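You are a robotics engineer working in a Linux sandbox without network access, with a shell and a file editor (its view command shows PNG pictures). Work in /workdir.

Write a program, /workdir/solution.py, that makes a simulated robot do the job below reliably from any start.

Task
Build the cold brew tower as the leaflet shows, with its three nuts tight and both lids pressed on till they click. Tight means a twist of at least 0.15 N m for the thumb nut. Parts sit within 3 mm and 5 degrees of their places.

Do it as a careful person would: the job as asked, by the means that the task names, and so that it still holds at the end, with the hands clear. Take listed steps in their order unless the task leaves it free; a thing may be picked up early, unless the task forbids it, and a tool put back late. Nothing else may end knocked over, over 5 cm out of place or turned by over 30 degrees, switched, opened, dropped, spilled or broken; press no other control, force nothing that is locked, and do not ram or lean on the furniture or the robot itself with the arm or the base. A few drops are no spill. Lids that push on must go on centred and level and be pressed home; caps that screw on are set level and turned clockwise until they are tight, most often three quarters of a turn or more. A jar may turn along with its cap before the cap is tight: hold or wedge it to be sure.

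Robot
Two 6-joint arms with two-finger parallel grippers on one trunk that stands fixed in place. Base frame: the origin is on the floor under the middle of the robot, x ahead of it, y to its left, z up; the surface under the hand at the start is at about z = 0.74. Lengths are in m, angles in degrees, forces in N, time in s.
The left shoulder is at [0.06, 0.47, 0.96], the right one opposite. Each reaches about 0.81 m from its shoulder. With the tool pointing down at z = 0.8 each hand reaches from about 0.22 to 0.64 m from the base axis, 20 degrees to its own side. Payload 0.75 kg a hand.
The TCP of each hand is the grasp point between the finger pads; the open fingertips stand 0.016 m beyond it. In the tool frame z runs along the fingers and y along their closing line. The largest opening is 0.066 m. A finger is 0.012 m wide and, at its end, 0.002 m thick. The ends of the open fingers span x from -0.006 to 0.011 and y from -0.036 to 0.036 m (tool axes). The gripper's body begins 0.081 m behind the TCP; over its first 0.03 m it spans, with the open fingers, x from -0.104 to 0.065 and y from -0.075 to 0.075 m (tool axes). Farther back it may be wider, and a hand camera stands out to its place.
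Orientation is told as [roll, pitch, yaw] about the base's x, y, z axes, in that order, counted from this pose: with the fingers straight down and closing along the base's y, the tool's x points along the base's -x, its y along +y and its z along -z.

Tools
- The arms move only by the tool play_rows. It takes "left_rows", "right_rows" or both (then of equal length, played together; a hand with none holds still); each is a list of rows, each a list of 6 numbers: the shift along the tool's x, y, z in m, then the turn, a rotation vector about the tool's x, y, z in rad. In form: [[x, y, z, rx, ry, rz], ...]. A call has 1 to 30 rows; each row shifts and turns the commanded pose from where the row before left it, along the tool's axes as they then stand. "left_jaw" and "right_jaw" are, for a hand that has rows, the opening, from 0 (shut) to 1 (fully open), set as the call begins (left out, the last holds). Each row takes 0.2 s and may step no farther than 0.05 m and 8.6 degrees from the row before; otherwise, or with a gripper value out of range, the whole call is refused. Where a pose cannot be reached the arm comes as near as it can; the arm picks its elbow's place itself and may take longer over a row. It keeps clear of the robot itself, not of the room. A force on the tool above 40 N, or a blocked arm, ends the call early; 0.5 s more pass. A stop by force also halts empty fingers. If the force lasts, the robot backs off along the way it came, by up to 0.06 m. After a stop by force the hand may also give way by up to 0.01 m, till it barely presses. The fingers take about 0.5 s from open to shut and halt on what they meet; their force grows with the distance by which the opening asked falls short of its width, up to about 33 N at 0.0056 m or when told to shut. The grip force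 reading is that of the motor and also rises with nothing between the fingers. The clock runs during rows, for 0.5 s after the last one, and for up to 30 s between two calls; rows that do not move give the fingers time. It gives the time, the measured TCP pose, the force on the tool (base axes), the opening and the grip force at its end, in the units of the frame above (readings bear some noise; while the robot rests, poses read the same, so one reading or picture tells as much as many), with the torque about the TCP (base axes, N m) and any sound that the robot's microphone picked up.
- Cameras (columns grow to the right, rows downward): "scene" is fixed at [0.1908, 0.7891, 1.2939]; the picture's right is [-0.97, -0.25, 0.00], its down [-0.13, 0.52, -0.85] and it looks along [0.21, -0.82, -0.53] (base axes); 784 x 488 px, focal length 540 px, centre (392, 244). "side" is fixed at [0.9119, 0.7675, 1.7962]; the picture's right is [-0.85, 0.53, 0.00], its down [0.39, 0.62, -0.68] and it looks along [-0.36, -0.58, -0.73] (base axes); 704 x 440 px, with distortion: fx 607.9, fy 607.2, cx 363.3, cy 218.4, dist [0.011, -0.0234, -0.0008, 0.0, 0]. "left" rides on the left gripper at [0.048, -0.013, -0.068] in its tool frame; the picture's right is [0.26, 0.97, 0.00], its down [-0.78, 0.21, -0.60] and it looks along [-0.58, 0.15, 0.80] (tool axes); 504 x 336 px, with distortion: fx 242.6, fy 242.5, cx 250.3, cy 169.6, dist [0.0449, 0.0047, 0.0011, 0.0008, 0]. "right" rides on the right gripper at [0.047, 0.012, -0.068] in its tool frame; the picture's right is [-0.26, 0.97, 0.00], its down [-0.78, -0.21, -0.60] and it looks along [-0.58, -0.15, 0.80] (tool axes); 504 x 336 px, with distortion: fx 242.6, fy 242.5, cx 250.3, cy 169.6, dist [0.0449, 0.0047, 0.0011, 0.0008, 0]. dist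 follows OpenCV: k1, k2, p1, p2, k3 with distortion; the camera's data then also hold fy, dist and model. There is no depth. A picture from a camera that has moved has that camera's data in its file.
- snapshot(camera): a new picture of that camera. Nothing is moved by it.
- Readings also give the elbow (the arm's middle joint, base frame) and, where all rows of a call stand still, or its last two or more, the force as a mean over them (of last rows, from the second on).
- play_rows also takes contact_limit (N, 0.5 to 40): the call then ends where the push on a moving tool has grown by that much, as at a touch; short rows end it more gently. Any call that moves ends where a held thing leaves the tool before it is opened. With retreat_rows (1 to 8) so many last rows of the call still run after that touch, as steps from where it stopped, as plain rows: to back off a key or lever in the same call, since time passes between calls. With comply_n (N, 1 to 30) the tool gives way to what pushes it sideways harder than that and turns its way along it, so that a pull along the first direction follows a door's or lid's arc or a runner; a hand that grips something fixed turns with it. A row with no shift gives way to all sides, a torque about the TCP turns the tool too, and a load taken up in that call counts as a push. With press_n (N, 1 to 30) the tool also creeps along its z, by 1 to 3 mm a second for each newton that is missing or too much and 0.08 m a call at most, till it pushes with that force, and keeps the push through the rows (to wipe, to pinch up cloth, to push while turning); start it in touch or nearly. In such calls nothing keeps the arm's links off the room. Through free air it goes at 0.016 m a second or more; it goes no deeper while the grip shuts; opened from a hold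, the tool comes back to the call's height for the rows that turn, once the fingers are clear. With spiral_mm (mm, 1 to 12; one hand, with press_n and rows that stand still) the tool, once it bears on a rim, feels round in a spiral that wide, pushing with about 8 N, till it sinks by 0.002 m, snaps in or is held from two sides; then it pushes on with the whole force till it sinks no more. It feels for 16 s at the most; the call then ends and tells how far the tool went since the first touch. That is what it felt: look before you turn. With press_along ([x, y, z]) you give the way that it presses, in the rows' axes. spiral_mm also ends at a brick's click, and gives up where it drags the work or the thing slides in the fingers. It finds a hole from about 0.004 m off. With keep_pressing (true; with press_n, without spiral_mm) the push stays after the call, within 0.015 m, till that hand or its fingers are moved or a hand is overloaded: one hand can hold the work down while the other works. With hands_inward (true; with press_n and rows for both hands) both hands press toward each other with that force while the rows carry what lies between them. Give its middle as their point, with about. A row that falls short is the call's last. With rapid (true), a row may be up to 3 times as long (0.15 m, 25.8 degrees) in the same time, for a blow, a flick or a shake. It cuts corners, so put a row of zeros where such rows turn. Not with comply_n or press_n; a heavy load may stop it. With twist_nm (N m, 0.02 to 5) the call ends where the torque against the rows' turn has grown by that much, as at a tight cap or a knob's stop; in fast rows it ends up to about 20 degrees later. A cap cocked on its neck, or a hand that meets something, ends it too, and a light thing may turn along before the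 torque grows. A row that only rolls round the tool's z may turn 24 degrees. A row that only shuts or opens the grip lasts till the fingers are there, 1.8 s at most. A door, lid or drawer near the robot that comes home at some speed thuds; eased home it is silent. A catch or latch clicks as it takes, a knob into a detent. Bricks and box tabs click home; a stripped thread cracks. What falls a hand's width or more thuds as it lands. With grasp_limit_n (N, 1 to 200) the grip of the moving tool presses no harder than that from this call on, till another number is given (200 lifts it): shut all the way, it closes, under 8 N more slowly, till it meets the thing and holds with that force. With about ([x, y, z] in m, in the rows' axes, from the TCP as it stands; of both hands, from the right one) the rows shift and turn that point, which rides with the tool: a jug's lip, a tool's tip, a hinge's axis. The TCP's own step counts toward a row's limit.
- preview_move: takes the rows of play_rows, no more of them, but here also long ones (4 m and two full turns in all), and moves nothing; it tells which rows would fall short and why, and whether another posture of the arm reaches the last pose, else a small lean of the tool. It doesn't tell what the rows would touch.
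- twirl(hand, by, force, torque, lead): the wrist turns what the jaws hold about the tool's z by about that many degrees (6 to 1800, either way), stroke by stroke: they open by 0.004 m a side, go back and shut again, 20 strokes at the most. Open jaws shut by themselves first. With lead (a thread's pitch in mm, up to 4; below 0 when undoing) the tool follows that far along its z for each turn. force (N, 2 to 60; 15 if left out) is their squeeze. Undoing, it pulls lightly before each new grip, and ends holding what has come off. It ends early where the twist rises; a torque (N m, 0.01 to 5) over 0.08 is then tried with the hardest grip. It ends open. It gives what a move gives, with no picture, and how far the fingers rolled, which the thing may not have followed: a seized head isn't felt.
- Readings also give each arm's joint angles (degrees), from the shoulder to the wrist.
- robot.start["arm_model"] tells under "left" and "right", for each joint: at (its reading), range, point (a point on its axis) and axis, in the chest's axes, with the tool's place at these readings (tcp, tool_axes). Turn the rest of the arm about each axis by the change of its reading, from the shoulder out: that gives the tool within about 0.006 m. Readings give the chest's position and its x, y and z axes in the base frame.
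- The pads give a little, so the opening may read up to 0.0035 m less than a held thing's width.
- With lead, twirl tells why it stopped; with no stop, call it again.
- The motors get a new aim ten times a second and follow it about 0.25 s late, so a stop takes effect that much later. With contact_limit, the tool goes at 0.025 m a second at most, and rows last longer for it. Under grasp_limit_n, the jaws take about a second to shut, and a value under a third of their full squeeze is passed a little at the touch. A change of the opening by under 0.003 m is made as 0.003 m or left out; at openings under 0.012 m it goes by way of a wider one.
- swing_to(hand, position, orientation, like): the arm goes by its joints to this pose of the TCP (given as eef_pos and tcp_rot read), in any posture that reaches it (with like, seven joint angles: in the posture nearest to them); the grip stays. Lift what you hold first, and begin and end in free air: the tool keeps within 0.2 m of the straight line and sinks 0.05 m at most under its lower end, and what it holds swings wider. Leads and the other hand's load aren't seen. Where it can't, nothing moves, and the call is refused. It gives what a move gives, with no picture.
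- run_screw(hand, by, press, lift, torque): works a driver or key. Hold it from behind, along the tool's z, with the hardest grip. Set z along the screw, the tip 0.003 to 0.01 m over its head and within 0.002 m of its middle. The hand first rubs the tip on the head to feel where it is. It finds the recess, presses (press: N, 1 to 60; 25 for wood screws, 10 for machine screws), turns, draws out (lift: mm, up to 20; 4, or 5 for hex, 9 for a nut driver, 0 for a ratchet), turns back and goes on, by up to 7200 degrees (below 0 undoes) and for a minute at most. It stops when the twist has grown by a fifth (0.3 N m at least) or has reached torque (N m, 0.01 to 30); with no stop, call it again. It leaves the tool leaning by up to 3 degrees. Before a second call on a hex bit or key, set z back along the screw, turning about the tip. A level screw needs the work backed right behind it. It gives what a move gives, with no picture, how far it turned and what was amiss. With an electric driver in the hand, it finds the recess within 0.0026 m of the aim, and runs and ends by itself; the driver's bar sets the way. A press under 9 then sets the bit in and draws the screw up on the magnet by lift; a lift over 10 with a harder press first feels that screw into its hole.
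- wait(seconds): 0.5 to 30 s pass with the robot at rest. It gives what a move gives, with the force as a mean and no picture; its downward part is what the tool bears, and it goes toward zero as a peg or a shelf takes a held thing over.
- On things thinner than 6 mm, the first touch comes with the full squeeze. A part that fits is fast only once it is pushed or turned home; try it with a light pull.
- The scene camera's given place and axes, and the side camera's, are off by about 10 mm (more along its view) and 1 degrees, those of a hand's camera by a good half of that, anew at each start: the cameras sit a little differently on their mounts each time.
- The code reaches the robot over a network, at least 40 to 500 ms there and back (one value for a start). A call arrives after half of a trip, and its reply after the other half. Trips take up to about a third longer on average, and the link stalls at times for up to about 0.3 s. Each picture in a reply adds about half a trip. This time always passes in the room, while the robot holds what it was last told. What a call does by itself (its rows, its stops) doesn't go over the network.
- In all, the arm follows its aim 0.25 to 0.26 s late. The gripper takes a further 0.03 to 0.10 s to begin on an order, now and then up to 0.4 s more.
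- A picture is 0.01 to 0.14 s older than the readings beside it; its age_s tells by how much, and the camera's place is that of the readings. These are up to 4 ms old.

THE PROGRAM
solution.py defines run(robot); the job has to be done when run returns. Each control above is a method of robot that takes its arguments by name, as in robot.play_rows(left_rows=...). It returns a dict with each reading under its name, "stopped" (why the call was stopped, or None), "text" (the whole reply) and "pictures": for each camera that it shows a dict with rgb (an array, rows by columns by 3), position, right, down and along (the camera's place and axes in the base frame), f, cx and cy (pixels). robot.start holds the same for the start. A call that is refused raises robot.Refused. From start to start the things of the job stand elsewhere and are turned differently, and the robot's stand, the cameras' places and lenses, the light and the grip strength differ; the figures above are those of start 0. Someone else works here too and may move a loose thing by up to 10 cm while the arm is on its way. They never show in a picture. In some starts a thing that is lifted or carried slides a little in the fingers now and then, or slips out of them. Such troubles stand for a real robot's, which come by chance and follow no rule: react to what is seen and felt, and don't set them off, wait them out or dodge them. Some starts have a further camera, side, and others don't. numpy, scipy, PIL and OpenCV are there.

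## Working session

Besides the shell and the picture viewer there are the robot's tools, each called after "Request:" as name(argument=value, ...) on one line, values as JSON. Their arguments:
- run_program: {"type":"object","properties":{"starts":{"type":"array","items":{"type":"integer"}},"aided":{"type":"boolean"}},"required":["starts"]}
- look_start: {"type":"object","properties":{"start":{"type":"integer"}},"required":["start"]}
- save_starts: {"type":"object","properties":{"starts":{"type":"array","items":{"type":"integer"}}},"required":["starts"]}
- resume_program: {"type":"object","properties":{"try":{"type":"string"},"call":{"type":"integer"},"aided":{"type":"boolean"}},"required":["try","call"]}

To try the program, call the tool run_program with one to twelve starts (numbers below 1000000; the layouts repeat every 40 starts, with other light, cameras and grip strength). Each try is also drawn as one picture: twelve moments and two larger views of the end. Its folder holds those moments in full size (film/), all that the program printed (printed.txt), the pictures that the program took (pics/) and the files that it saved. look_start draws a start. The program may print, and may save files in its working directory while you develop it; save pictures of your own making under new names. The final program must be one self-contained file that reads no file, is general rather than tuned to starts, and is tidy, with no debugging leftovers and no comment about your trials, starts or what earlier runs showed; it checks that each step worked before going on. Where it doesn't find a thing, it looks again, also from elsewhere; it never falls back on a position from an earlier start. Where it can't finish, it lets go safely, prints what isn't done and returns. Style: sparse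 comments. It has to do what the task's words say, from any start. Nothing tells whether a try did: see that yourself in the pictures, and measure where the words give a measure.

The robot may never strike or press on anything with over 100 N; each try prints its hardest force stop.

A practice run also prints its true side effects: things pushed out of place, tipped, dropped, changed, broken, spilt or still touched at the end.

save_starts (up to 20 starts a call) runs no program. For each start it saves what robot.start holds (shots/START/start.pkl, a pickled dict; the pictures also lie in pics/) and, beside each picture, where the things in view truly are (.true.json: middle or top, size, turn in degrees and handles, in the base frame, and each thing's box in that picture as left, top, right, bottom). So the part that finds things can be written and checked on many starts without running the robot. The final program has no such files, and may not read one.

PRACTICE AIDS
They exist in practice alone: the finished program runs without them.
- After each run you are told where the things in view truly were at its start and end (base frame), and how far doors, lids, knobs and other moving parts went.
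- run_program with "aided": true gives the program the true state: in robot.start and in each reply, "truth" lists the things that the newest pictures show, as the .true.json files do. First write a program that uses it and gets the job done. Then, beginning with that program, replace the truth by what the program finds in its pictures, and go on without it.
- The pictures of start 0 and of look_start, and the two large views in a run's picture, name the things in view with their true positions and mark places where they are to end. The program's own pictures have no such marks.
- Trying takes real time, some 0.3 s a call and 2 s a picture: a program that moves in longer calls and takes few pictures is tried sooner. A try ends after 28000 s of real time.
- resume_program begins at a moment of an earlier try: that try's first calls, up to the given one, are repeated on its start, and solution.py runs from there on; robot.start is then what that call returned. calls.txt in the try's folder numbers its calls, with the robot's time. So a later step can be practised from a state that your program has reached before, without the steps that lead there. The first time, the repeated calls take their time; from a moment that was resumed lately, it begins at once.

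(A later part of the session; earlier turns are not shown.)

```bash
cd /workdir; cat src/c_arm.py src/e_parts.py
```

```text
# ---------------------------------------------------------------- arms

SINGULAR = 7 * DEG


def from_reading(position, angles):
    return frame(Rotation.from_euler("xyz", angles, degrees=True).as_matrix() @ DOWN, position)


def lag(hand, q):
    """How far gravity carries each joint past its order, and how far friction holds it back."""
    load = gravity_torque(hand, q)
    sag = load * [0, 0.143, 0.15, 1.3, 0.5, 0] + [0, 0.25, 0, 0, 0, 0]
    band = np.abs(load) * [0, 0.0925, 0, 0, 0, 0] + [0.24, 0.05, 0.48, 0.1, 0.15, 0.5]
    return sag * DEG, band * DEG


class Arm:
    """One arm, moved in terms of its true joint angles."""

    def __init__(self, robot, hand):
        self.robot, self.hand = robot, hand
        self.partner = self.load = self.aimed = None
        self.offset, self.push, self.bias = np.zeros((3, 6))
        self.fingers, self.white = np.zeros(3), np.ones(3)
        self.in_step, self.ahead = False, []
        self.heard = ""
        self.read(robot.start)
        self.lens = robot.start["pictures"][hand]
        self.mount = self.nominal_mount = inverse(self.pose) @ camera_pose(self.lens)

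    @property
    def q(self):
        return self.reading + self.offset

    @property
    def pose(self):
        return forward(self.hand, self.q)

    def points(self, fine, width=None, load=True):
        points = hand_points(self.hand, round((self.width if width is None else width) / MM), fine) + self.fingers
        return np.vstack([points, carry(self.load.seat, self.load.shape.skin)]) if load and self.load else points

    def read(self, reply):
        q = np.radians(np.delete(reply[self.hand + "_joint angles"], 2)) * SENSE[self.hand]
        told, model = from_reading(reply[self.hand + "_eef_pos"], reply[self.hand + "_tcp_rot"]), forward(self.hand, q)
        miss = np.r_[told[:3, 3] - model[:3, 3], to_rotvec(told[:3, :3] @ model[:3, :3].T)]
        weight = np.repeat([10.0, 1.0], 3)
        j = jacobian(self.hand, q) * weight[:, None]
        self.reading = q + np.linalg.solve(j.T @ j + np.eye(6), j.T @ (miss * weight))
        self.width = reply[self.hand + "_grip_width"]
        self.force = np.array(reply[self.hand + "_wrist_force"])

    def take(self, reply, both=False):
        self.read(reply)
        self.partner.read(reply)
        self.heard += " ".join(str(value) for key, value in reply.items() if "sound" in key or "hear" in key)
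        amiss = reply["stopped"] or next((key for key in reply if "out of reach" in key), None)
        if amiss:
            for arm in (self, self.partner)[:1 + both]:
                arm.aimed = forward(arm.hand, arm.reading - lag(arm.hand, arm.q)[0])
                arm.in_step, arm.push = False, np.zeros(6)
            raise Halted(str(amiss))

    def orders(self, path):
        """Orders that bring the joints along a path in spite of sag and friction."""
        sag, band = lag(self.hand, path)
        at, orders = self.q, []
        for q, down, drag in zip(path, sag, band):
            moving = np.abs(q - at) > 0.045 * DEG
            self.push = np.where(moving, np.sign(q - at) * drag, self.push)
            at = np.where(moving, q, at)
            orders.append(at - self.offset - down + self.push + self.bias)
        return np.array(orders)

    def swing(self, q):
        order = self.orders(np.array([q]))[0]
        pose = forward(self.hand, order)
        angles = Rotation.from_matrix(pose[:3, :3] @ DOWN.T).as_euler("xyz", degrees=True)
        like = np.insert(np.degrees(order) * SENSE[self.hand], 2, 0)
        reply = self.robot.swing_to(hand=self.hand, position=pose[:3, 3].tolist(), orientation=angles.tolist(),
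                                    like=like.tolist())
        self.aimed, self.in_step = pose, True
        self.take(reply)

    def rows(self, orders):
        """Orders as rows, which the robot takes to four decimals."""
        rows = []
        for goal in forward(self.hand, orders):
            distance, angle = apart(self.aimed, goal)
            for pose in blend(self.aimed, goal, 1 + int(max(distance / 0.048, angle / (8.4 * DEG)))):
                step = inverse(self.aimed) @ pose
                rows.append(np.r_[step[:3, 3], to_rotvec(step[:3, :3])].round(4))
                self.aimed = twisted(self.aimed, rows[-1])
        return np.array(rows)

    def send(self, orders, partners=None, rest=2, **options):
        """Plays orders, perhaps with the other arm's, and then rests for some rows."""
        rows = {arm.hand + "_rows": arm.rows(own) for arm, own in ((self, orders), (self.partner, partners)) if own is not None}
        count = max(map(len, rows.values())) + rest
        for part in np.array_split(np.arange(count), 1 + (count - 1) // 30):
            chunks = {key: np.pad(own, ((0, count), (0, 0)))[part].tolist() for key, own in rows.items()}
            self.take(self.robot.play_rows(**chunks, **options), len(rows) > 1)

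    def follow(self, path, speed=0.18):
        """Goes through a dense path of joint angles, easing in and out."""
        path = np.vstack([self.q, path])
        poses = forward(self.hand, path)
        distance, angle = apart(poses[:-1], poses[1:])
        effort = np.maximum(np.maximum(distance, 0.27 * angle), 0.2 * np.abs(np.diff(path, axis=0)).max(1))
        rows = np.r_[0, np.cumsum(effort / (0.2 * speed) + 1e-9)]
        count = int(rows[-1] + (2.5 if speed > 0.05 else 1))
        pace = np.minimum(np.minimum(np.arange(count) + 1, count - np.arange(count)), 3 if speed > 0.05 else 1)
        marks = np.cumsum(pace) / pace.sum() * rows[-1]
        self.send(self.orders(np.column_stack([np.interp(marks, rows, angles) for angles in path.T])))

    def go(self, goal, speed=0.18):
        """Straight in the joints; the stretch where the wrist is straight is left to swing_to."""
        self.bias = np.zeros(6)
        if not self.in_step:
            self.swing(self.q)
        start = self.q
        if start[4] * goal[4] < 0 or min(abs(start[4]), abs(goal[4])) < SINGULAR:
            line = np.linspace(start, goal, 100)
            inside = np.flatnonzero(np.abs(line[:, 4]) < SINGULAR)
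            if inside[0] > 10:
                self.follow(line[:inside[0]], speed)
            if inside[-1] > 85:
                return self.swing(goal)
            self.swing(line[inside[-1]])
        self.follow(np.linspace(self.q, goal, 30), speed)

    def line(self, goal, speed=0.08):
        """The tool goes straight to a pose."""
        distance, angle = apart(self.pose, goal)
        path = trace(self.hand, blend(self.pose, goal, 1 + int(max(distance / 0.005, angle / (2 * DEG)))), self.q)
        if path is None or leeway(path) < -2 * DEG:
            raise Trouble(f"out of the {self.hand} arm's reach")
        self.follow(path, speed)

    def settle(self, goal, within=0.6 * MM, tries=6, point=(0, 0, 0)):
        """Small moves till a point that rides with the tool is where the goal has it; tells whether it got there."""
        q = joints(self.hand, goal, self.q)
        if q is None:
            raise Trouble(f"out of the {self.hand} arm's reach")
        for attempt in range(tries + 1):
            miss = norm((carry(self.pose, point) - carry(goal, point)) * [1, 1, 0.4])
            if miss < within or attempt == tries:
                return miss < 2 * within
            self.push = np.zeros(6)
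            self.send(self.orders(np.array([q])), rest=1)
            self.bias = np.clip(self.bias + 0.3 * (q - self.q), -0.4 * DEG, 0.4 * DEG)

    def jaws(self, width, force=200.0):
        jaw = float(np.clip(width / FULLY_OPEN, 0, 1))
        self.take(self.robot.play_rows(**{self.hand + "_rows": [[0.0] * 6], self.hand + "_jaw": jaw},
                                       grasp_limit_n=force))

    def look(self):
        picture = self.robot.snapshot(camera=self.hand)["pictures"][self.hand]
        reading = joints(self.hand, camera_pose(picture) @ inverse(self.nominal_mount), self.reading)
        if reading is not None and np.abs(reading - self.reading).max() < 4 * DEG:
            self.reading = reading
        return View(self, picture)

    def glimpse(self, q):
        """The view that the camera would have at these joint angles."""
        view = View(self, self.lens)
        view.readings[self.hand] = q - self.offset
        view.locate()
        return view


# ---------------------------------------------------------------- parts

class Shape:
    """Upright rings (x, y, inner radius, outer radius, low, high), and the edges by which they are seen.

    rims are circles (x, y, radius, height), walls are cylinders (x, y, radius, low, high) seen by their outline."""

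    def __init__(self, rings, rims, walls, opaque):
        self.rings, self.rims = np.reshape(rings, (-1, 6)), np.reshape(rims, (-1, 4))
        self.walls, self.opaque = np.reshape(walls, (-1, 5)), np.reshape(opaque, (-1, 6))
        self.radius, self.height = self.rings[:, 3].max(), self.rings[:, 5].max()
        self.glass = not len(self.opaque)

    def __add__(self, other):
        return Shape(*(np.vstack(pair) for pair in zip(self.lists(), other.lists())))

    def lists(self):
        return self.rings, self.rims, self.walls, self.opaque

    def at(self, place):
        x, y, z = place
        return Shape(*(rows + by for rows, by in zip(self.lists(), (
            [x, y, 0, 0, z, z], [x, y, 0, z], [x, y, 0, z, z], [x, y, 0, 0, z, z]))))

    def skin(self):
        return np.array([[x, y, z] + r * heading(a) for x, y, _, r, low, high in self.rings if r > 0
                         for z in spaced(low, high, 0.012) for a in spaced(0, 2 * np.pi, min(1.6, 0.011 / r))[1:]])


def turned(rings, rims, glass=False):
    """A round shape, from rings (inner, outer, low, high) and rims (radius, height) in mm."""
    rings, rims = (np.pad(np.array(rows) * MM, ((0, 0), (2, 0))) for rows in (rings, rims))
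    walls = rings[rings[:, 5] - rings[:, 4] > 5 * MM][:, [0, 1, 3, 4, 5]]
    return Shape(rings, rims, walls, [] if glass else rings)


POSTS = np.array([0.055 * heading(k * 120 * DEG) for k in range(3)])
ROD = turned([(0, 3, 20, 235)], [(2.3, 235)])
PLATE = turned([(0, 75, 4, 16), (30.3, 75, 16, 20)], [(75, 4.3), (75, 20), (30.3, 20), (30.3, 16.5)])
BOARD = turned([(16.7, 68, 0, 8)], [(67.9, 0.2), (67.9, 8), (16.7, 0.3), (16.9, 7.5)])
SHAPES = {
    "base": sum(map(ROD.at, POSTS), PLATE),
    "shelf": sum(map(turned([(0, 0, 0, 0)], [(3.8, 8)]).at, POSTS), BOARD),
    "sleeve": turned([(3.5, 9, 0, 95)], [(8.9, 0.5), (8.8, 95), (4.7, 95)]),
    "nut": turned([(0, 9, 0, 5), (0, 12.5, 5, 14.5), (0, 10.3, 14.5, 18)], [(12.2, 5.5), (12.4, 14.5), (10.3, 18)]),
    "coaster": turned([(0, 29.2, 0, 10), (26.4, 29.2, 10, 13)], [(29, 1), (29.2, 13), (26.4, 12.5)]),
    "beaker": turned([(0, 25, 0, 3), (23, 25, 3, 60)], [(24.2, 60), (25.1, 40.5), (25.1, 30.3), (25.1, 20), (23.5, 3.5)], True),
    "brown lid": turned([(7.8, 23.2, 0, 10), (7.8, 25.9, 10, 16)], [(23.2, 2.6), (25.9, 10), (25.8, 16), (7.8, 16)]),
    "cup": turned([(0, 15.4, 0, 21), (21, 23, 21, 64)], [(22.4, 64), (22.9, 56), (22.9, 50.2), (22.5, 21.5), (15, 1)], True),
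    "filter": turned([(0, 18.5, 0, 4), (0, 2.1, 4, 50), (0, 6.3, 50, 62)], [(18.5, 4.2), (6.3, 49.8), (6.3, 61.3)]),
    "tank": turned([(0, 15.5, 0, 16), (27, 29.1, 16, 72)], [(28, 72), (29, 58), (29, 54), (29, 50), (29, 46), (28, 16.5)], True),
    "pale lid": turned([(3.2, 27.2, 0, 10), (3.2, 29.9, 10, 16)], [(27.2, 2.6), (29.9, 10), (29.8, 16), (3.2, 16)]),
    "needle": turned([(0, 2.5, 0, 76), (0, 8, 76, 89)], [(8.1, 76), (8, 89)]),
    "holder": turned([(3.7, 11, 0, 26)], [(11, 0), (11, 26), (3.7, 26)])}


class Thing:
    """A part; its seat is its pose in the room, or in the tool that holds it."""

    def __init__(self, name, seat, shape=None):
        self.name, self.seat, self.shape = name, seat, shape or SHAPES[name]
        self.holder = None

    @property
    def pose(self):
        return self.holder.pose @ self.seat if self.holder else self.seat

    @property
    def place(self):
        return self.pose[:3, 3]

    def seen_in(self, view):
        return view.tools[self.holder.hand] @ self.seat if self.holder else self.seat

    def rings(self):
        """Upright rings that cover it, even where it leans."""
        x, y, inner, outer, low, high = self.shape.rings.T
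        ends = [carry(self.pose, np.column_stack([x, y, z])) for z in (low, high)]
        lean = norm(self.pose[:2, 2])
        sway, rise = lean * (high - low) / 2, lean * outer
        return np.column_stack([(ends[0] + ends[1])[:, :2] / 2, np.where(inner > 0, inner - sway, -1), outer + sway,
                                np.minimum(*ends)[:, 2] - rise, np.maximum(*ends)[:, 2] + rise])[outer > 0]
```

```bash
cd /workdir; cat src/d_view.py src/f_fit.py
```

```text
# ---------------------------------------------------------------- cameras

def camera_pose(picture):
    u, _, v = np.linalg.svd(np.column_stack([picture["right"], picture["down"], picture["along"]]))
    return frame(u @ v, picture["position"])


class View:
    """A picture of a hand's camera, with the state of both arms."""

    def __init__(self, arm, picture):
        self.arm, self.rgb = arm, np.asarray(picture["rgb"])
        self.focal = np.array([picture["f"], picture.get("fy", picture["f"])])
        self.centre = np.array([picture["cx"], picture["cy"]])
        self.bend = np.asarray(picture.get("dist", np.zeros(5)), float)
        self.readings = {a.hand: a.reading for a in (arm, arm.partner)}
        self.widths = {a.hand: a.width for a in (arm, arm.partner)}
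        self.play = np.zeros(6)
        self.locate()

    def tones(self):
        """The picture with its dark parts lifted, so that their edges count as much."""
        return (255 * (self.rgb / 255) ** 0.7).astype(np.float32)

    def locate(self):
        arm = self.arm
        self.tools = {a.hand: forward(a.hand, self.readings[a.hand] + a.offset) for a in (arm, arm.partner)}
        self.q = self.readings[arm.hand] + arm.offset + self.play
        self.pose = forward(arm.hand, self.q) @ arm.mount
        self.eye = self.pose[:3, 3]

    def project(self, points):
        """Pixels of points; those behind or far beside the camera end outside the picture."""
        p = (points - self.eye) @ self.pose[:3, :3]
        depth = np.maximum(p[..., 2], 0.5 * np.hypot(p[..., 0], p[..., 1]) + 1e-9)
        x, y = p[..., 0] / depth, p[..., 1] / depth
        k1, k2, p1, p2, k3 = self.bend
        r = x * x + y * y
        gain = 1 + r * (k1 + r * (k2 + r * k3))
        return self.centre + self.focal * np.stack([x * gain + 2 * p1 * x * y + p2 * (r + 2 * x * x),
                                                    y * gain + 2 * p2 * x * y + p1 * (r + 2 * y * y)], -1)

    def straightened(self, pixels):
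        matrix = np.column_stack([np.vstack([np.diag(self.focal), [0, 0]]), [*self.centre, 1]])
        return cv2.undistortPoints(np.reshape(pixels, (-1, 1, 2)).astype(float), matrix, self.bend).reshape(-1, 2)

    def onto(self, flat, centre, normal):
        """Where the rays through straightened pixels meet a plane."""
        rays = np.column_stack([flat, np.ones(len(flat))]) @ self.pose[:3, :3].T
        return self.eye + rays * ((centre - self.eye) @ normal / (rays @ normal))[:, None]

    def sample(self, image, pixels, order=cv2.INTER_LINEAR):
        grid = np.asarray(pixels, np.float32)
        return cv2.remap(image, grid if grid.ndim == 3 else grid[:, None], None, order).reshape(
            grid.shape[:-1] + image.shape[2:])


def sighting(arm, point, azimuth, slant, distance, roll=0.0, low=12 * DEG):
    """The tool's pose from which its camera sees a point, low off the picture's middle and so clear of the fingers.

    slant is the angle between the line of sight and straight down."""
    sight = turn(1, low) @ arm.mount[:3, 2]
    axis = np.cross(sight, UP)
    axes = aim(azimuth, slant, roll)
    rotation = axes @ from_rotvec(unit(axis) * np.arcsin(norm(axis)))
    return frame(rotation, point - distance * axes[:, 2] - rotation @ arm.mount[:3, 3])


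# ---------------------------------------------------------------- calibration on the leaflet

PRIOR = np.r_[np.full(6, 3 * DEG), np.full(3, 7 * MM), np.full(3, 0.6 * DEG)]
ENCODER = 0.035 * DEG


def camera_jacobian(arm, q):
    """The camera's shift and turn, in its own axes, for the joints' and the mount's errors."""
    pose = forward(arm.hand, q) @ arm.mount
    return np.hstack([np.kron(np.eye(2), pose[:3, :3].T) @ jacobian(arm.hand, q, pose[:3, 3]), np.eye(6)])


def skew(v):
    return np.cross(np.eye(3), v[..., None, :])


def telling_poses(arm, space, centre, count, rng):
    """Postures with the leaflet in view that together tell most about the arm's errors."""
    pool = []
    for azimuth, slant, distance, roll, aside in rng.uniform([-75, 25, 0.24, -65, -0.08], [75, 72, 0.5, 65, 0.08], (900, 5)):
        q = joints(arm.hand, sighting(arm, centre + [0, aside, 0], azimuth * DEG, slant * DEG, distance, roll * DEG))
        if q is not None and leeway(q) > 8 * DEG and q[4] > 20 * DEG and space.clearance(q, False) > 0.02:
            pose = forward(arm.hand, q) @ arm.mount
            back, lever = pose[:3, :3].T, pose[:3, 3] - centre
            world = np.block([[back, -back @ skew(lever), (back @ lever)[:, None]], [0 * back, back, np.zeros((3, 1))]])
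            j = camera_jacobian(arm, q)
            noise = ENCODER**2 * j[:, :6] @ j[:, :6].T + np.diag(np.repeat([0.2 * MM, 0.04 * DEG], 3) ** 2)
            j = np.hstack([j, world])
            pool.append((q, j.T @ np.linalg.solve(noise, j)))
    known, chosen = np.diag(np.r_[PRIOR**-2, np.ones(7)]), []
    for _ in range(min(count, len(pool))):
        q, gain = pool.pop(int(np.argmax([np.linalg.slogdet(known + gain)[1] for _, gain in pool])))
        known = known + gain
        chosen.append(q)
    tour = [arm.q]
    while chosen:
        tour.append(chosen.pop(int(np.argmin([np.abs(q - tour[-1]).max() for q in chosen]))))
    return tour[1:]


def grey_and_mask(view):
    grey = view.rgb.mean(2).astype(np.float32)
    dark = (grey < 0.4 * np.percentile(grey, 97)).astype(np.uint8)
    return grey, 1 - cv2.dilate(cv2.morphologyEx(dark, cv2.MORPH_OPEN, np.ones((7, 7))), np.ones((7, 7)))


def matched_points(views, leaflet):
    """Sightings (view, point, straightened pixel) of features that two pictures share."""
    sift, found = cv2.SIFT_create(900, contrastThreshold=0.015), []
    for view in views:
        grey, mask = grey_and_mask(view)
        keys, codes = sift.detectAndCompute(grey.astype(np.uint8), mask)
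        if len(keys) > 20:
            flat = view.straightened(np.array([key.pt for key in keys]) - 0.25)
            found.append((view, flat, np.sqrt(codes / codes.sum(1, keepdims=True))))
    sightings, points = {view: ([], []) for view in views}, []
    for (one, flat_a, codes_a), (two, flat_b, codes_b) in itertools.combinations(found, 2):
        alike = codes_a @ codes_b.T
        best = alike.argmax(1)
        second, first = np.sqrt(np.maximum(2 - 2 * np.partition(alike, -2, 1)[:, -2:], 0)).T
        a = np.flatnonzero((first < 0.8 * second) & (alike.argmax(0)[best] == np.arange(len(best))))
        if len(a) < 18:
            continue
        agree = cv2.findHomography(flat_a[a], flat_b[best[a]], cv2.RANSAC, 1.2 / one.focal[0])[1]
        a = a[agree.ravel() > 0] if agree is not None else []
        if len(a) < 18:
            continue
        a = a[np.linspace(0, len(a) - 1, 14).astype(int)]
        here, there = one.onto(flat_a[a], *leaflet), two.onto(flat_b[best[a]], *leaflet)
        if np.median(norm(here - there)) < 0.15:
            for view, flat in ((one, flat_a[a]), (two, flat_b[best[a]])):
                sightings[view][0].extend(range(len(points), len(points) + len(a)))
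                sightings[view][1].extend(flat)
            points.extend((here + there) / 2)
    return sightings, np.array(points)


def tracked_points(views, leaflet):
    """Sightings of corners in a mosaic of the leaflet, to a small part of a pixel."""
    centre, normal = leaflet
    across = unit(np.cross(normal, UP))
    axes = np.array([across, np.cross(normal, across)]) * MM
    size = np.array([520, 380])
    grid = centre + (np.dstack(np.meshgrid(*map(np.arange, size))) - size / 2) @ axes
    layers = []
    for view in views:
        pixels = view.project(grid)
        grey, mask = grey_and_mask(view)
        grey, mask = view.sample(grey, pixels, cv2.INTER_CUBIC), view.sample(mask, pixels, cv2.INTER_NEAREST)
        light = cv2.GaussianBlur(grey * mask, (0, 0), 8) / (cv2.GaussianBlur(mask * 1.0, (0, 0), 8) + 1e-6)
        reach = norm(grid - view.eye)
        grain = reach / view.focal[0] / MM / np.maximum((grid - view.eye) @ normal / reach, 0.05) ** 0.7
        layers.append((((grey / (light + 5) - 1) * mask).astype(np.float32), mask, grain, grey))
    weights = [mask / grain**3 for _, mask, grain, _ in layers]
    mosaic, shade = (np.float32(sum(w * layer[k] for w, layer in zip(weights, layers)) / (sum(weights) + 1e-9)) for k in (0, 3))
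    paper = (shade > 0.8 * np.percentile(shade, 90)).astype(np.uint8)
    paper = cv2.erode(cv2.morphologyEx(paper, cv2.MORPH_CLOSE, np.ones((41, 41))), np.ones((15, 15)))
    corners = cv2.goodFeaturesToTrack(mosaic, 300, 0.02, 12, mask=paper, blockSize=9)
    if corners is None:
        raise Trouble("the leaflet can't be made out")
    sightings = {}
    for view, (layer, mask, grain, _) in zip(views, layers):
        soft = cv2.GaussianBlur(mosaic, (0, 0), np.clip(0.6 * np.median(grain), 0.5, 3))
        pair = [np.clip(128 + 200 * image, 0, 255).astype(np.uint8) for image in (soft, layer)]
        moved, kept, _ = cv2.calcOpticalFlowPyrLK(*pair, corners, None, winSize=(21, 21), maxLevel=1, criteria=(3, 30, 0.005))
        whole = cv2.erode(mask, np.ones((25, 25)))
        ids = [i for i, (old, new) in enumerate(zip(corners[:, 0].tolist(), moved[:, 0].tolist()))
               if kept[i] and whole[int(old[1]), int(old[0])] and cv2.matchTemplate(
                   cv2.getRectSubPix(soft, (21, 21), old), cv2.getRectSubPix(layer, (21, 21), new), cv2.TM_CCOEFF_NORMED) > 0.85]
        if len(ids) >= 12:
            sightings[view] = (ids, view.straightened(view.project(centre + (moved[ids, 0] - size / 2) @ axes)))
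    return sightings, centre + (corners[:, 0] - size / 2) @ axes


def reprojection(p, flat, focal, scale):
    """For points in a camera's axes: the misses in pixels, and misses and slopes weighted against outliers."""
    seen = p[:, :2] / p[:, 2:]
    miss = (flat - seen) * focal
    weight = (1 / np.hypot(scale, norm(miss)))[:, None]
    slope = np.dstack([np.broadcast_to(np.eye(2), (len(p), 2, 2)), -seen]) * (focal * weight / p[:, 2:])[..., None]
    return norm(miss), (miss * weight).ravel(), slope, np.dstack([-slope, slope @ skew(p)])


def solve_bundle(normal, right, free):
    """Solves normal equations whose unknowns after the first free ones are points that don't share terms."""
    normal = normal.tocsr()
    points, mixed = normal[free:, free:].tobsr((3, 3)), normal[free:, :free]
    points.data = np.linalg.inv(points.data)
    carried = points @ mixed
    head = np.linalg.solve((normal[:free, :free] - mixed.T @ carried).toarray(), right[:free] - carried.T @ right[free:])
    return np.r_[head, points @ right[free:] - carried @ head]


def adjust(arms, sightings, points, scales):
    """Bundle adjustment of joint offsets, camera mounts and points; gives the points that fit well."""
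    views = [view for view, (ids, _) in sightings.items() if len(ids)]
    if min(sum(view.arm is arm for view in views) for arm in arms) < 4:
        raise Trouble("the leaflet is seen too seldom")
    first, free = points.copy(), 24 + 6 * len(views)
    stiffness = np.r_[PRIOR, PRIOR, np.full(free - 24, ENCODER), np.full(points.size, 0.1)] ** -2
    for scale in scales:
        blocks, misses, fits = [], [], np.zeros(len(points))
        for k, view in enumerate(views):
            ids, flat = map(np.array, sightings[view])
            off, miss, slope, camera = reprojection((points[ids] - view.eye) @ view.pose[:3, :3], flat, view.focal[0], scale)
            np.add.at(fits, ids, off < 2 * scale)
            camera = camera @ camera_jacobian(view.arm, view.q)
            values = np.dstack([camera, camera[..., :6], slope @ view.pose[:3, :3].T]).reshape(-1, 21)
            own = np.r_[12 * arms.index(view.arm) + np.arange(12), 24 + 6 * k + np.arange(6)]
            columns = np.repeat(np.column_stack([np.tile(own, (len(ids), 1)), free + 3 * ids[:, None] + np.arange(3)]), 2, 0)
            blocks.append(sparse.csr_matrix((values.ravel(), columns.ravel(), 21 * np.arange(len(values) + 1)),
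                                            (len(values), len(stiffness))))
            misses.append(miss)
        drift = [inverse(arm.nominal_mount) @ arm.mount for arm in arms]
        state = np.concatenate([np.r_[arm.offset, d[:3, 3], to_rotvec(d[:3, :3])] for arm, d in zip(arms, drift)]
                               + [view.play for view in views] + [(points - first).ravel()])
        j = sparse.vstack(blocks)
        step = solve_bundle(j.T @ j + sparse.diags(stiffness), j.T @ np.concatenate(misses) - stiffness * state, free)
        for arm, change in zip(arms, step[:24].reshape(2, 12)):
            arm.offset, arm.mount = arm.offset + change[:6], twisted(arm.mount, change[6:])
        for view, change in zip(views, step[24:free].reshape(-1, 6)):
            view.play = view.play + change
        for view in sightings:
            view.locate()
        points = points + step[free:].reshape(-1, 3)
    return points[fits >= 2], np.sqrt(np.mean([view.play**2 for view in views]))


def plane_through(points, centre, normal):
    for slack in (0.06, 0.02, 0.008, 0.003):
        near = points[np.abs((points - centre) @ normal) < slack]
        if len(near) < 40:
            raise Trouble("the leaflet can't be made out")
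        centre = near.mean(0)
        normal = np.linalg.svd(near - centre, full_matrices=False)[2][2]
    middle = np.percentile(near, [2, 98], axis=0).mean(0)
    return middle - normal * ((middle - centre) @ normal), normal * np.sign(normal[0])


def calibrate(arms, views, leaflet):
    """Finds the arms' and cameras' errors; gives the leaflet's middle and normal."""
    points, _ = adjust(arms, *matched_points(views, leaflet), scales=(20, 10, 5, 3, 2, 1, 1, 0.5, 0.5))
    leaflet = plane_through(points, np.median(points, 0), leaflet[1])
    for _ in range(2):
        points, play = adjust(arms, *tracked_points(views, leaflet), scales=(1, 0.4, 0.2, 0.2))
        leaflet = plane_through(points, *leaflet)
    if play > 1.5 * ENCODER:
        raise Trouble("the cameras and the joints don't agree")
    return leaflet


def finger_offset(views):
    """How far the open fingertips, as their own camera sees them, lie off their places in the tool."""
    grey = np.percentile([view.rgb.mean(2) for view in views], 85, axis=0).astype(np.float32)
    view, arm, tips, pixels = views[0], views[0].arm, [], []
    for side in (1, -1):
        tips.append(np.array([8, side * (arm.width / MM / 2 + 0.4), 15.8]) * MM)
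        corner, *edges = view.project(carry(forward(arm.hand, view.q), tips[-1] + np.array(
            [[0, 0, 0], [-10, 0, 0], [3, 5 * side, -12]]) * MM))
        around = corner + np.dstack(np.meshgrid(*[np.arange(-20, 20, 0.2)] * 2))
        patch = view.sample(grey, around, cv2.INTER_CUBIC)
        dark = around[patch <= np.percentile(patch, [3, 60]).mean()]
        pixels.append(dark[np.argsort(dark @ unit(edges - corner).sum(0))[:12]].mean(0))
    _, miss, slope, _ = reprojection(carry(inverse(arm.mount), tips), view.straightened(pixels), view.focal[0], 100)
    offset = arm.mount[:3, :3] @ np.linalg.lstsq(slope.reshape(-1, 3), miss, rcond=None)[0]
    return offset if norm(offset) < 5 * MM else np.zeros(3)


# ---------------------------------------------------------------- fitting shapes to pictures

def behind_rings(eye, points, rings, slack):
    """Which points the rings, grown by slack, hide from an eye; all in the rings' frame."""
    ray = (points - eye)[:, None]
    start = eye[:2] - rings[:, :2]
    inner, outer, low, high = (rings[:, 2:] + np.array([-1, 1, -1, 1]) * slack).T
    rise = np.where(np.abs(ray[..., 2]) < 1e-9, 1e-9, ray[..., 2])
    first, last = np.clip(np.sort([(low - eye[2]) / rise, (high - eye[2]) / rise], 0), 0, 1)
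    flat = ray[..., :2]
    nearest = np.clip(-(flat * start).sum(-1) / ((flat * flat).sum(-1) + 1e-12), first, last)
    at_first, at_last, at_nearest = (norm(start + t[..., None] * flat) for t in (first, last, nearest))
    return ((last > first) & (at_nearest < outer) & ((np.maximum(at_first, at_last) > inner) | (rings[:, 2] == 0))).any(1)


def behind_hands(view, points):
    hidden = np.zeros(len(points), bool)
    for hand, tool in view.tools.items():
        back = inverse(tool)
        eye, ends = carry(back, view.eye), carry(back, points)
        for planes in hand_planes(hand, round(view.widths[hand] / MM))[:2 if hand == view.arm.hand else None]:
            outside = planes[:, :3] @ eye + planes[:, 3] - 1.2 * MM
            closing = (ends - eye) @ planes[:, :3].T
            t = -outside / np.where(np.abs(closing) < 1e-12, 1e-12, closing)
            hidden |= np.where(closing < 0, t, 0).max(1) < np.minimum(np.where(closing >= 0, t, 1).min(1), 1)
    return hidden


def in_sight(view, points, things, own=None):
    pixels = view.project(points)
    seen = ((pixels > 4) & (pixels < np.array(view.rgb.shape[1::-1]) - 5)).all(1) & ~behind_hands(view, points)
    for thing in things:
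        if not thing.shape.glass and seen.any():
            back = inverse(thing.seen_in(view))
            seen[seen] = ~behind_rings(carry(back, view.eye), carry(back, points[seen]), thing.shape.opaque,
                                       -0.25 * MM if thing is own else 0.3 * MM)
    return seen


def outline(thing, view, things):
    """Points of a thing's edges that a view shows, and the edges' directions, in the thing's frame."""
    pose, points, along = thing.seen_in(view), [np.zeros((0, 3))], [np.zeros((0, 3))]
    eye = carry(inverse(pose), view.eye)
    for x, y, radius, z in thing.shape.rims:
        step = 4 * norm(eye - [x, y, z]) / view.focal[0]
        angles = np.linspace(0, 2 * np.pi, int(np.clip(2 * np.pi * radius / step, 12, 120)), endpoint=False)
        out = np.column_stack([np.cos(angles), np.sin(angles), 0 * angles])
        points.append([x, y, z] + radius * out)
        along.append(np.cross(UP, out))
    for x, y, radius, low, high in thing.shape.walls:
        away = eye[:2] - [x, y]
        if norm(away) > 1.2 * radius:
            step = 4 * norm(eye - [x, y, (low + high) / 2]) ** 2 / norm(away) / view.focal[0]
            levels = spaced(low + 1.5 * MM, high - 1.5 * MM, step)[:, None] * UP
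            for side in (-1, 1):
                points.append([x, y, 0] + radius * heading(bearing(away) + side * np.arccos(radius / norm(away))) + levels)
                along.append(0 * levels + UP)
    points, along = np.vstack(points), np.vstack(along)
    seen = in_sight(view, carry(pose, points), {thing, *things}, thing)
    return points[seen], along[seen]


def edge_profiles(thing, views, things, reach):
    """For each edge point: the contrast across the edge, every half pixel, and its pixels' shift per twist of the thing."""
    profiles, slopes = [np.zeros((0, 4 * reach + 1))], [np.zeros((0, 6))]
    for view in views:
        points, along = outline(thing, view, things)
        if not len(points):
            continue
        pose = thing.seen_in(view)
        nudges = [along] + [0 * points + axis for axis in np.eye(3)]
        pixels = view.project(carry(pose, points))
        tangent, *shifts = (view.project(carry(pose, points + 1e-5 * nudge)) - pixels for nudge in nudges)
        tangent = unit(tangent)
        normal = tangent[:, ::-1] * [1, -1]
        slope = np.column_stack([(shift * normal).sum(1) for shift in shifts]) / 1e-5
        slopes.append(np.hstack([slope, np.cross(points, slope)]))
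        line = pixels[:, None] + normal[:, None] * np.arange(-reach - 6, reach + 6.1, 0.5)[:, None]
        colours = sum(view.sample(view.tones, line + k * tangent[:, None], cv2.INTER_CUBIC) for k in (-1.3, 0, 1.3)) / 3
        change = (ndimage.gaussian_filter1d(colours, 1.1, axis=1, order=1) ** 2).sum(2)
        contrast = 2 * np.sqrt(ndimage.gaussian_filter1d(change, 2.2 if thing.shape.glass else 0.6, axis=1))
        contrast = contrast / (contrast + 12)
        profiles.append((contrast - 0.7 * ndimage.gaussian_filter1d(contrast, 7, axis=1))[:, 12:-12])
    return np.vstack(profiles), np.vstack(slopes)


def read_off(profiles, shifts):
    index = np.clip(np.rint(2 * shifts).astype(int) + profiles.shape[1] // 2, 0, profiles.shape[1] - 1)
    return profiles[np.arange(len(profiles)), index]


def best_twist(profiles, slopes, spread, off):
    """Searches the twists that spread allows, ever more narrowly, for the one that puts most edges on contrast."""
    rng = np.random.default_rng(0)
    slopes = slopes @ spread
    guesses = np.vstack([np.zeros(6), rng.normal(size=(1500, 6))])
    stride = np.linalg.cholesky(np.linalg.inv(slopes.T @ slopes / len(slopes) + np.eye(6)))
    for blur in (1.6, 1.0, 0.6, 0.4):
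        soft = ndimage.gaussian_filter1d(profiles, 2 * blur, axis=1)
        soft[:, [0, -1]] = soft.mean()
        scores = read_off(soft, guesses @ slopes.T).mean(1) - 0.0015 * norm(guesses + off) ** 2
        best = guesses[np.argsort(-scores)[:30]]
        guesses = np.vstack([best, (best + rng.normal(size=(25, 30, 6)) @ stride.T * blur * 0.6).reshape(-1, 6)])
    return spread @ best[0]


def nearest_peaks(profiles):
    """Offset in pixels and height of the contrast's peak that best explains each edge point."""
    offsets = (np.arange(profiles.shape[1]) - profiles.shape[1] // 2) / 2
    before, here, after = profiles[:, :-2], profiles[:, 1:-1], profiles[:, 2:]
    heights = np.where((here > before) & (here >= after), np.maximum(here, 0), 0)
    pick = np.arange(len(here)), (heights * np.exp(-0.5 * (offsets[1:-1] / 1.3) ** 2)).argmax(1)
    bend = np.minimum(before[pick] + after[pick] - 2 * here[pick], -1e-6)
    return offsets[1:-1][pick[1]] + np.clip((before[pick] - after[pick]) / (4 * bend), -0.3, 0.3), heights[pick]


def fit(thing, views, things, spread):
    """Moves a thing, about as far as spread allows, onto its edges; gives the share of them found, and how many.

    spread holds standard deviations of its twist, or is a matrix whose columns are such twists."""
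    spread = np.diag(spread) if np.ndim(spread) == 1 else spread
    start, back = thing.seat, np.linalg.pinv(spread)

    def moved():
        change = inverse(start) @ thing.seat
        return back @ np.r_[change[:3, 3], to_rotvec(change[:3, :3])]

    for scale in (1.0, 0.35):
        slopes = edge_profiles(thing, views, things, 1)[1]
        if len(slopes) < 10:
            return 0.0, 0
        reach = int(np.clip(3 * scale * np.percentile(norm(slopes @ spread), 90), 3, 45))
        profiles, slopes = edge_profiles(thing, views, things, reach)
        thing.seat = twisted(thing.seat, best_twist(profiles, slopes, scale * spread, scale * moved()))
    for slack in (0.9, 0.6, 0.5):
        profiles, slopes = edge_profiles(thing, views, things, 3)
        if len(slopes) < 10:
            return 0.0, 0
        offsets, heights = nearest_peaks(profiles)
        slopes, off, step = slopes @ spread, moved(), np.zeros(6)
        for _ in range(5):
            weights = np.minimum(heights / 0.2, 1) ** 2 / (1 + ((offsets - slopes @ step) / slack) ** 2) ** 2
            step = np.linalg.solve(slopes.T * weights @ slopes + np.eye(6), slopes.T @ (weights * offsets) - off)
        thing.seat = twisted(thing.seat, spread @ step)
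    found = (heights > 0.09) & (np.abs(offsets - slopes @ step) < 0.9)
    return found.mean(), found.sum()
```

```bash
cd /workdir; cat src/g_find.py src/h_bench.py src/i_grips.py
```

```text
# ---------------------------------------------------------------- finding parts

# Rims to look for, as radius and height above the table; a painted circle on the part; and its hue. Lengths in mm.
MARKS = {"base": ([(75, 20)], (42, 20), (0.14, -0.55)),
         "shelf": ([(67.9, 23), (16.9, 23)], (35, 8), (0.14, -0.55)),
         "sleeve": ([(8.8, 100), (4.7, 100)], (7, 95), (0.24, -0.36)),
         "nut": ([(12.4, 17), (10.3, 20)], (5, 18), (0.22, -0.95)),
         "coaster": ([(29.2, 17), (26.4, 17)], (15, 10), (0.23, -0.3)),
         "brown lid": ([(25.8, 20), (7.8, 20)], (17, 16), (0.35, -0.35)),
         "pale lid": ([(29.8, 20), (3.2, 20)], (17, 16), (0.03, -0.35)),
         "needle": ([(8, 92), (11, 29)], (4, 89), (0.78, 0)),
         "filter": ([(18.5, 7), (6.3, 63)], (12, 4), (-0.03, 0.05)),
         "beaker": ([(24.2, 63), (25.1, 43), (25.1, 33), (25.1, 23)], (25, 30), (-0.1, -0.04)),
         "cup": ([(22.4, 67), (22.9, 57), (22.5, 23)], (23, 53), (0.13, -0.2)),
         "tank": ([(28, 76), (29, 57), (29, 52), (28, 20)], (29, 56), (-0.22, 0.12))}
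ON_TABLE = np.array([3 * MM, 3 * MM, 2.5 * MM, 0, 0, 0])
CELL = 1.5 * MM


def circle(radius, count):
    return np.array([radius * heading(k * 2 * np.pi / count) for k in range(count)])


def white_of(views):
    pixels = np.vstack([view.rgb[::4, ::4].reshape(-1, 3) for view in views]).astype(float)
    return np.median(pixels[pixels.sum(1) >= np.percentile(pixels.sum(1), 88)], 0)


def colours_at(points, views, things, own=None):
    """Per view and point: brightness and hue (red and blue against green), all as logarithms; nan where hidden."""
    logs = np.array([np.log((view.sample(view.rgb, view.project(points)) + 1.0) / view.arm.white) for view in views])
    logs[~np.array([in_sight(view, points, things, own) for view in views])] = np.nan
    return np.dstack([logs[..., 1], logs[..., ::2] - logs[..., 1:2]])


def unexplained(view, things):
    """The part of a picture that shows neither a hand nor a known thing."""
    pixels = np.dstack(np.meshgrid(*(np.arange(2, size, 4) for size in view.rgb.shape[1::-1])))
    rays = np.pad(view.straightened(pixels), ((0, 0), (0, 1)), constant_values=1)
    mask = np.uint8(~behind_hands(view, carry(view.pose, 0.3 * rays))).reshape(pixels.shape[:2])
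    for thing in things:
        for x, y, _, radius, low, high in thing.shape.rings:
            corners = view.project(carry(thing.seen_in(view), np.vstack([circle(radius, 12) + [x, y, z] for z in (low, high)])))
            if np.ptp(corners, axis=0).max() < 400:
                cv2.fillConvexPoly(mask, cv2.convexHull(np.int32(corners / 4)), 0)
    return cv2.resize(cv2.erode(mask, np.ones((3, 3)), borderValue=0), view.rgb.shape[1::-1]).astype(np.float32)


def level_edges(masks, grid):
    """The edges that the views agree on in a level plane, as complex numbers with twice their direction."""
    total, weights = 0, 3
    for view, mask in masks.items():
        pixels, rays = view.project(grid), view.eye - grid
        weight = view.sample(mask, pixels) * (np.maximum(rays[..., 2], 0) / norm(rays) ** 2) ** 2
        image = view.sample(view.tones, pixels)
        edge = ((cv2.Sobel(image, -1, 1, 0, scale=1 / 8) + 1j * cv2.Sobel(image, -1, 0, 1, scale=1 / 8)) ** 2).sum(2)
        contrast = np.sqrt(np.abs(edge)) + 1e-6
        total, weights = total + weight * edge / (contrast * (contrast + 8)), weights + weight
    return total / weights


def roundness(edges, radius, width):
    steps = np.arange(-int(radius / CELL) - 4, int(radius / CELL) + 5)
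    offset = np.add.outer(1j * steps, steps) * CELL
    weight = np.exp(-0.5 * ((np.abs(offset) - radius) / width) ** 2)
    kernel = weight * np.exp(2j * np.angle(offset)) / weight.sum()
    return cv2.filter2D(edges.real, -1, kernel.real) + cv2.filter2D(edges.imag, -1, kernel.imag)


def nearest_views(thing, views, count=6):
    outside = carry(thing.pose, thing.shape.skin[::3])
    worth = [in_sight(view, outside, []).mean() / norm(view.eye - thing.place) for view in views]
    return [views[i] for i in np.argsort(worth)[::-1][:count] if worth[i] > 0]


def turn_onto_posts(thing, views):
    """Turns the base or a shelf so that its rods or small holes lie where its face is most unlike itself."""
    face = (thing.shape.rings[thing.shape.rings[:, 3] > 0.05, 5].max() + 0.3 * MM) * UP
    colours = colours_at(carry(thing.seat, circle(0.055, 180) + face), views, [])
    unlike = np.minimum(norm(colours - np.nanmedian(colours.reshape(-1, 3), 0)), 0.6).reshape(-1, 60)
    profile = ndimage.gaussian_filter1d(np.nansum(unlike, 0) / (np.isfinite(unlike).sum(0) + 1), 1, mode="wrap")
    thing.seat = thing.seat @ frame(turn(2, 2 * DEG * profile.argmax()))


def likeness(thing, views, things, spread=ON_TABLE):
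    """Fits a thing to the views; tells how well its edges and hue agree with them: about 1 if they do."""
    views = nearest_views(thing, views)
    if not views:
        return 0.0
    share, count = fit(thing, views, things, spread)
    _, (radius, z), hue = MARKS[thing.name]
    colours = colours_at(carry(thing.pose, circle(radius * MM, 16) + z * MM * UP), views, [thing, *things], thing)
    if np.isnan(colours).all() or count < 25:
        return 0.0
    off = norm(np.nanmedian(colours.reshape(-1, 3), 0)[1:] - hue) / (0.15 + 0.2 * norm(np.array(hue)))
    return share / (0.42 if thing.shape.glass else 0.72) / (1 + off**2 / 2)


def overlap(one, two):
    return norm(one.place[:2] - two.place[:2]) < one.shape.radius + two.shape.radius - 6 * MM


def find(names, views, known, low, high):
    """Those of the named parts that the views show between two corners on the table, besides the known ones."""
    grid = np.dstack(np.meshgrid(*(np.arange(a, b, CELL) for a, b in zip(low, high)), [TABLE]))
    found = []
    for glass in (False, True):
        wanted = [name for name in names if SHAPES[name].glass == glass]
        masks = {view: unexplained(view, known + found) for view in views if wanted}
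        edges_at = functools.cache(lambda z: level_edges(masks, grid + z * MM * UP))
        guesses = []
        for name in dict.fromkeys(wanted):
            score = sum(roundness(edges_at(z), radius * MM, (1.6 if glass else 1.05) * MM) for radius, z in MARKS[name][0])
            peaks = np.argwhere(score == ndimage.maximum_filter(score, 15))
            for row, column in peaks[np.argsort(-score[tuple(peaks.T)])][:wanted.count(name) + (6 if glass else 4)]:
                thing = Thing(name, frame(None, grid[row, column] + {"base": 0, "shelf": 15}.get(name, 3) * MM * UP))
                if name in ("base", "shelf") and nearest_views(thing, views):
                    turn_onto_posts(thing, nearest_views(thing, views))
                spread = ON_TABLE + [0, 0, 0, 0, 0, 3 * DEG * (name in ("base", "shelf"))]
                guesses.append((likeness(thing, views, known + found, spread), thing))
        for score, thing in sorted(guesses, key=lambda guess: -guess[0]):
            if score > 0.55 and thing.name in wanted and not any(overlap(thing, other) for other in known + found):
                wanted.remove(thing.name)
                found.append(thing)
    return found


# ---------------------------------------------------------------- the bench

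PARKED = {"left": np.radians([12, -22, 105, 0, 85, 0]), "right": np.radians([-12, -22, 105, 0, 85, 0])}
LEAFLET_AHEAD = np.array([0.79, -0.08, 0.87]), unit(np.array([0.87, 0, -0.5]))
UNSEEN = [(0.48, -0.02, 0, 0.27, 0, 0.985), (0.7, 0, 0, 0.75, 0, 0.85)]


class Bench:
    """The arms, what is known of the things before them, and ways of looking."""

    def __init__(self, robot):
        self.arms = self.left, self.right = [Arm(robot, hand) for hand in SHOULDER]
        self.left.partner, self.right.partner = self.right, self.left
        self.leaflet, self.unseen, self.things = LEAFLET_AHEAD, UNSEEN, []
        self.rng = np.random.default_rng(0)

    def space(self, arm, without=(), **options):
        rings = [ring for thing in self.things if not thing.holder and thing not in without for ring in thing.rings()]
        return Space(arm, self.unseen + rings, self.leaflet, **options)

    def travel(self, arm, q, speed=0.18):
        for corner in self.space(arm).route(arm.q, q)[1:]:
            arm.go(corner, speed)

    def park(self, arm):
        if np.abs(arm.q - PARKED[arm.hand]).max() > 3 * DEG:
            self.travel(arm, PARKED[arm.hand])

    def wake(self):
        for arm in self.arms:
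            arm.swing(arm.q - [0, max(0.02, (1.06 - arm.pose[2, 3]) / 0.45), 0, 0, 0, 0])
        for arm in self.arms:
            self.park(arm)

    def calibrate(self):
        views = []
        for attempt in range(3):
            for arm in self.arms:
                for q in telling_poses(arm, self.space(arm), self.leaflet[0], 7 if attempt else 12, self.rng):
                    self.travel(arm, q)
                    views.append(arm.look())
                self.park(arm)
            try:
                self.leaflet = calibrate(self.arms, views, self.leaflet)
                break
            except Trouble:
                if attempt == 2:
                    raise
        for arm in self.arms:
            own = [view for view in views if view.arm is arm]
            arm.white, arm.fingers = white_of(own), finger_offset(own)

    def survey(self, spots, count, arms=None):
        """Pictures, from as many sides as may be, of places on the table."""
        pool = []
        for arm in arms or self.arms:
            space = self.space(arm, other=False)
            for spot, (swing, slant, distance) in zip(self.rng.choice(spots, 700), self.rng.uniform(
                    [-45, 5, 0.2], [45, 55, 0.45], (700, 3))):
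                azimuth = bearing(spot - SHOULDER[arm.hand]) + swing * DEG
                q = joints(arm.hand, sighting(arm, spot, azimuth, slant * DEG, distance, low=5 * DEG))
                if q is not None and leeway(q) > 4 * DEG and q[4] > 12 * DEG and space.clearance(q, False) > 0.03:
                    view = arm.glimpse(q)
                    rays = view.eye - spots
                    pool.append((arm, q, in_sight(view, spots, []) * rays[:, 2] ** 0.5 / norm(rays) ** 2.5 / 12))
        covered, chosen, views = np.zeros(len(spots)), [], []
        for _ in range(min(count, len(pool))):
            best = int(np.argmin([np.exp(-covered - np.minimum(gain, 1)).sum() for _, _, gain in pool]))
            arm, q, gain = pool.pop(best)
            covered += np.minimum(gain, 1)
            chosen.append((arm, q))
            pool = [entry for entry in pool if entry[0] is not arm or np.abs(entry[1] - q).max() > 12 * DEG]
        for arm in self.arms:
            tour = [q for owner, q in chosen if owner is arm]
            if tour:
                self.park(arm.partner)
            while tour:
                self.travel(arm, tour.pop(int(np.argmin([np.abs(q - arm.q).max() for q in tour]))))
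                views.append(arm.look())
        return views


# ---------------------------------------------------------------- choosing grips

PAD = np.array([3.5, 0, 10]) * MM
Grip = collections.namedtuple("Grip", "aside height width opening force tilts")
Way = collections.namedtuple("Way", "mark tool path")


def grips(aside, height, width, opening, force, tilts):
    """Ways to hold a part: where the pads' middle lies from its axis and above its foot, and the jaws' widths, in mm."""
    return [Grip(side * MM, height * MM, width * MM, opening * MM, force, np.radians(tilts)) for side in {aside, -aside}]


GRIPS = {"coaster": grips(0, 12, 58.4, 66, 12, range(30, 56, 5)),
         "beaker": grips(23.5, 56, 3, 16, 15, range(50, 61, 5)) + grips(0, 52, 50, 64, 12, range(70, 81, 5)),
         "brown lid": grips(15.5, 18, 21, 29, 20, range(9, 14)),
         "cup": grips(0, 57, 46, 60, 12, range(60, 81, 5)) + grips(21.5, 60, 3, 16, 15, range(50, 61, 5)),
         "filter": grips(0, 57, 12.6, 30, 15, range(20, 71, 10)),
         "sleeve": grips(0, 84, 18, 36, 20, range(35, 76, 10)),
         "shelf": grips(42, 4, 52, 66, 200, range(20, 61, 10)),
         "nut": grips(0, 11, 25, 42, 15, range(10, 51, 10)),
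         "tank": grips(0, 60, 58, 66, 12, range(20, 66, 10)),
         "pale lid": grips(0, 15, 59.8, 66, 20, range(15, 56, 10)),
         "needle": grips(0, 86, 16, 34, 15, range(20, 71, 10))}


def seat_in(arm, grip, tilt, pad=PAD):
    """The pose in the tool of a part that is held upright."""
    axes = aim(0.0, tilt)
    return inverse(frame(axes, [0, grip.aside, grip.height] - axes @ (pad + arm.fingers)))


def comfort(path):
    """About 1 for a path that stays well off the joints' ends, the stretched elbow and the straight wrist."""
    bent = np.abs(path[:, 4]).min() * (np.ptp(np.sign(path[:, 4])) == 0)
    return min(leeway(path) / (10 * DEG), (bent - 8 * DEG) / (12 * DEG))


def way_down(space, tool, rise):
    """The tool's way straight down to a pose; its mark is above 0 where it will do and about 1 where it is good."""
    path = trace(space.hand, shifted(tool, spaced(rise, 0, 0.06)[:, None] * UP))
    if path is None or comfort(path) < 0:
        return Way(-9.0, tool, None)
    ease = min(comfort(path), 1.5)
    room = min(space.clearance(q) for q in path[::-1][:3]) / (9 * MM)
    return Way(min(ease, room, 1) * (1 + 0.1 * (ease + min(room, 2) - np.abs(path[:, 3]).max() / 2)), tool, path)


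def best_way(space, pose, seat, rise, threefold=False):
    """The best way down to a part that is to sit so in the tool, over the turns that leave the part the same."""
    def best(turns):
        ways = [way_down(space, tool, rise) for tool in pose @ frame(turn(2, np.radians(turns))) @ inverse(seat)]
        return max(zip(ways, turns), key=lambda pair: pair[0].mark)

    way, angle = best(range(0, 360, 120 if threefold else 6))
    return way if threefold or not -0.3 < way.mark < 1 else best(range(angle - 4, angle + 5))[0]


def aligned(tool, load, target):
    """The pose near the tool's in which it holds its load at the target."""
    spin = bearing((inverse(target) @ tool @ load.seat)[:, 0])
    return target @ frame(turn(2, spin - wrap(spin, 120 * DEG) * (load.name == "shelf"))) @ inverse(load.seat)


def in_hand(thing):
    """The twists by which a held thing may differ from what is known."""
    back = inverse(thing.seat)
    shifts, turns = back[:3, :3] * [1.5 * MM, MM, 1.5 * MM], back[:3, :3] * [1.2 * DEG, 3 * DEG, 1.2 * DEG]
    return np.block([[shifts, np.cross(carry(back, PAD), turns.T).T], [np.zeros((3, 3)), turns]])
```

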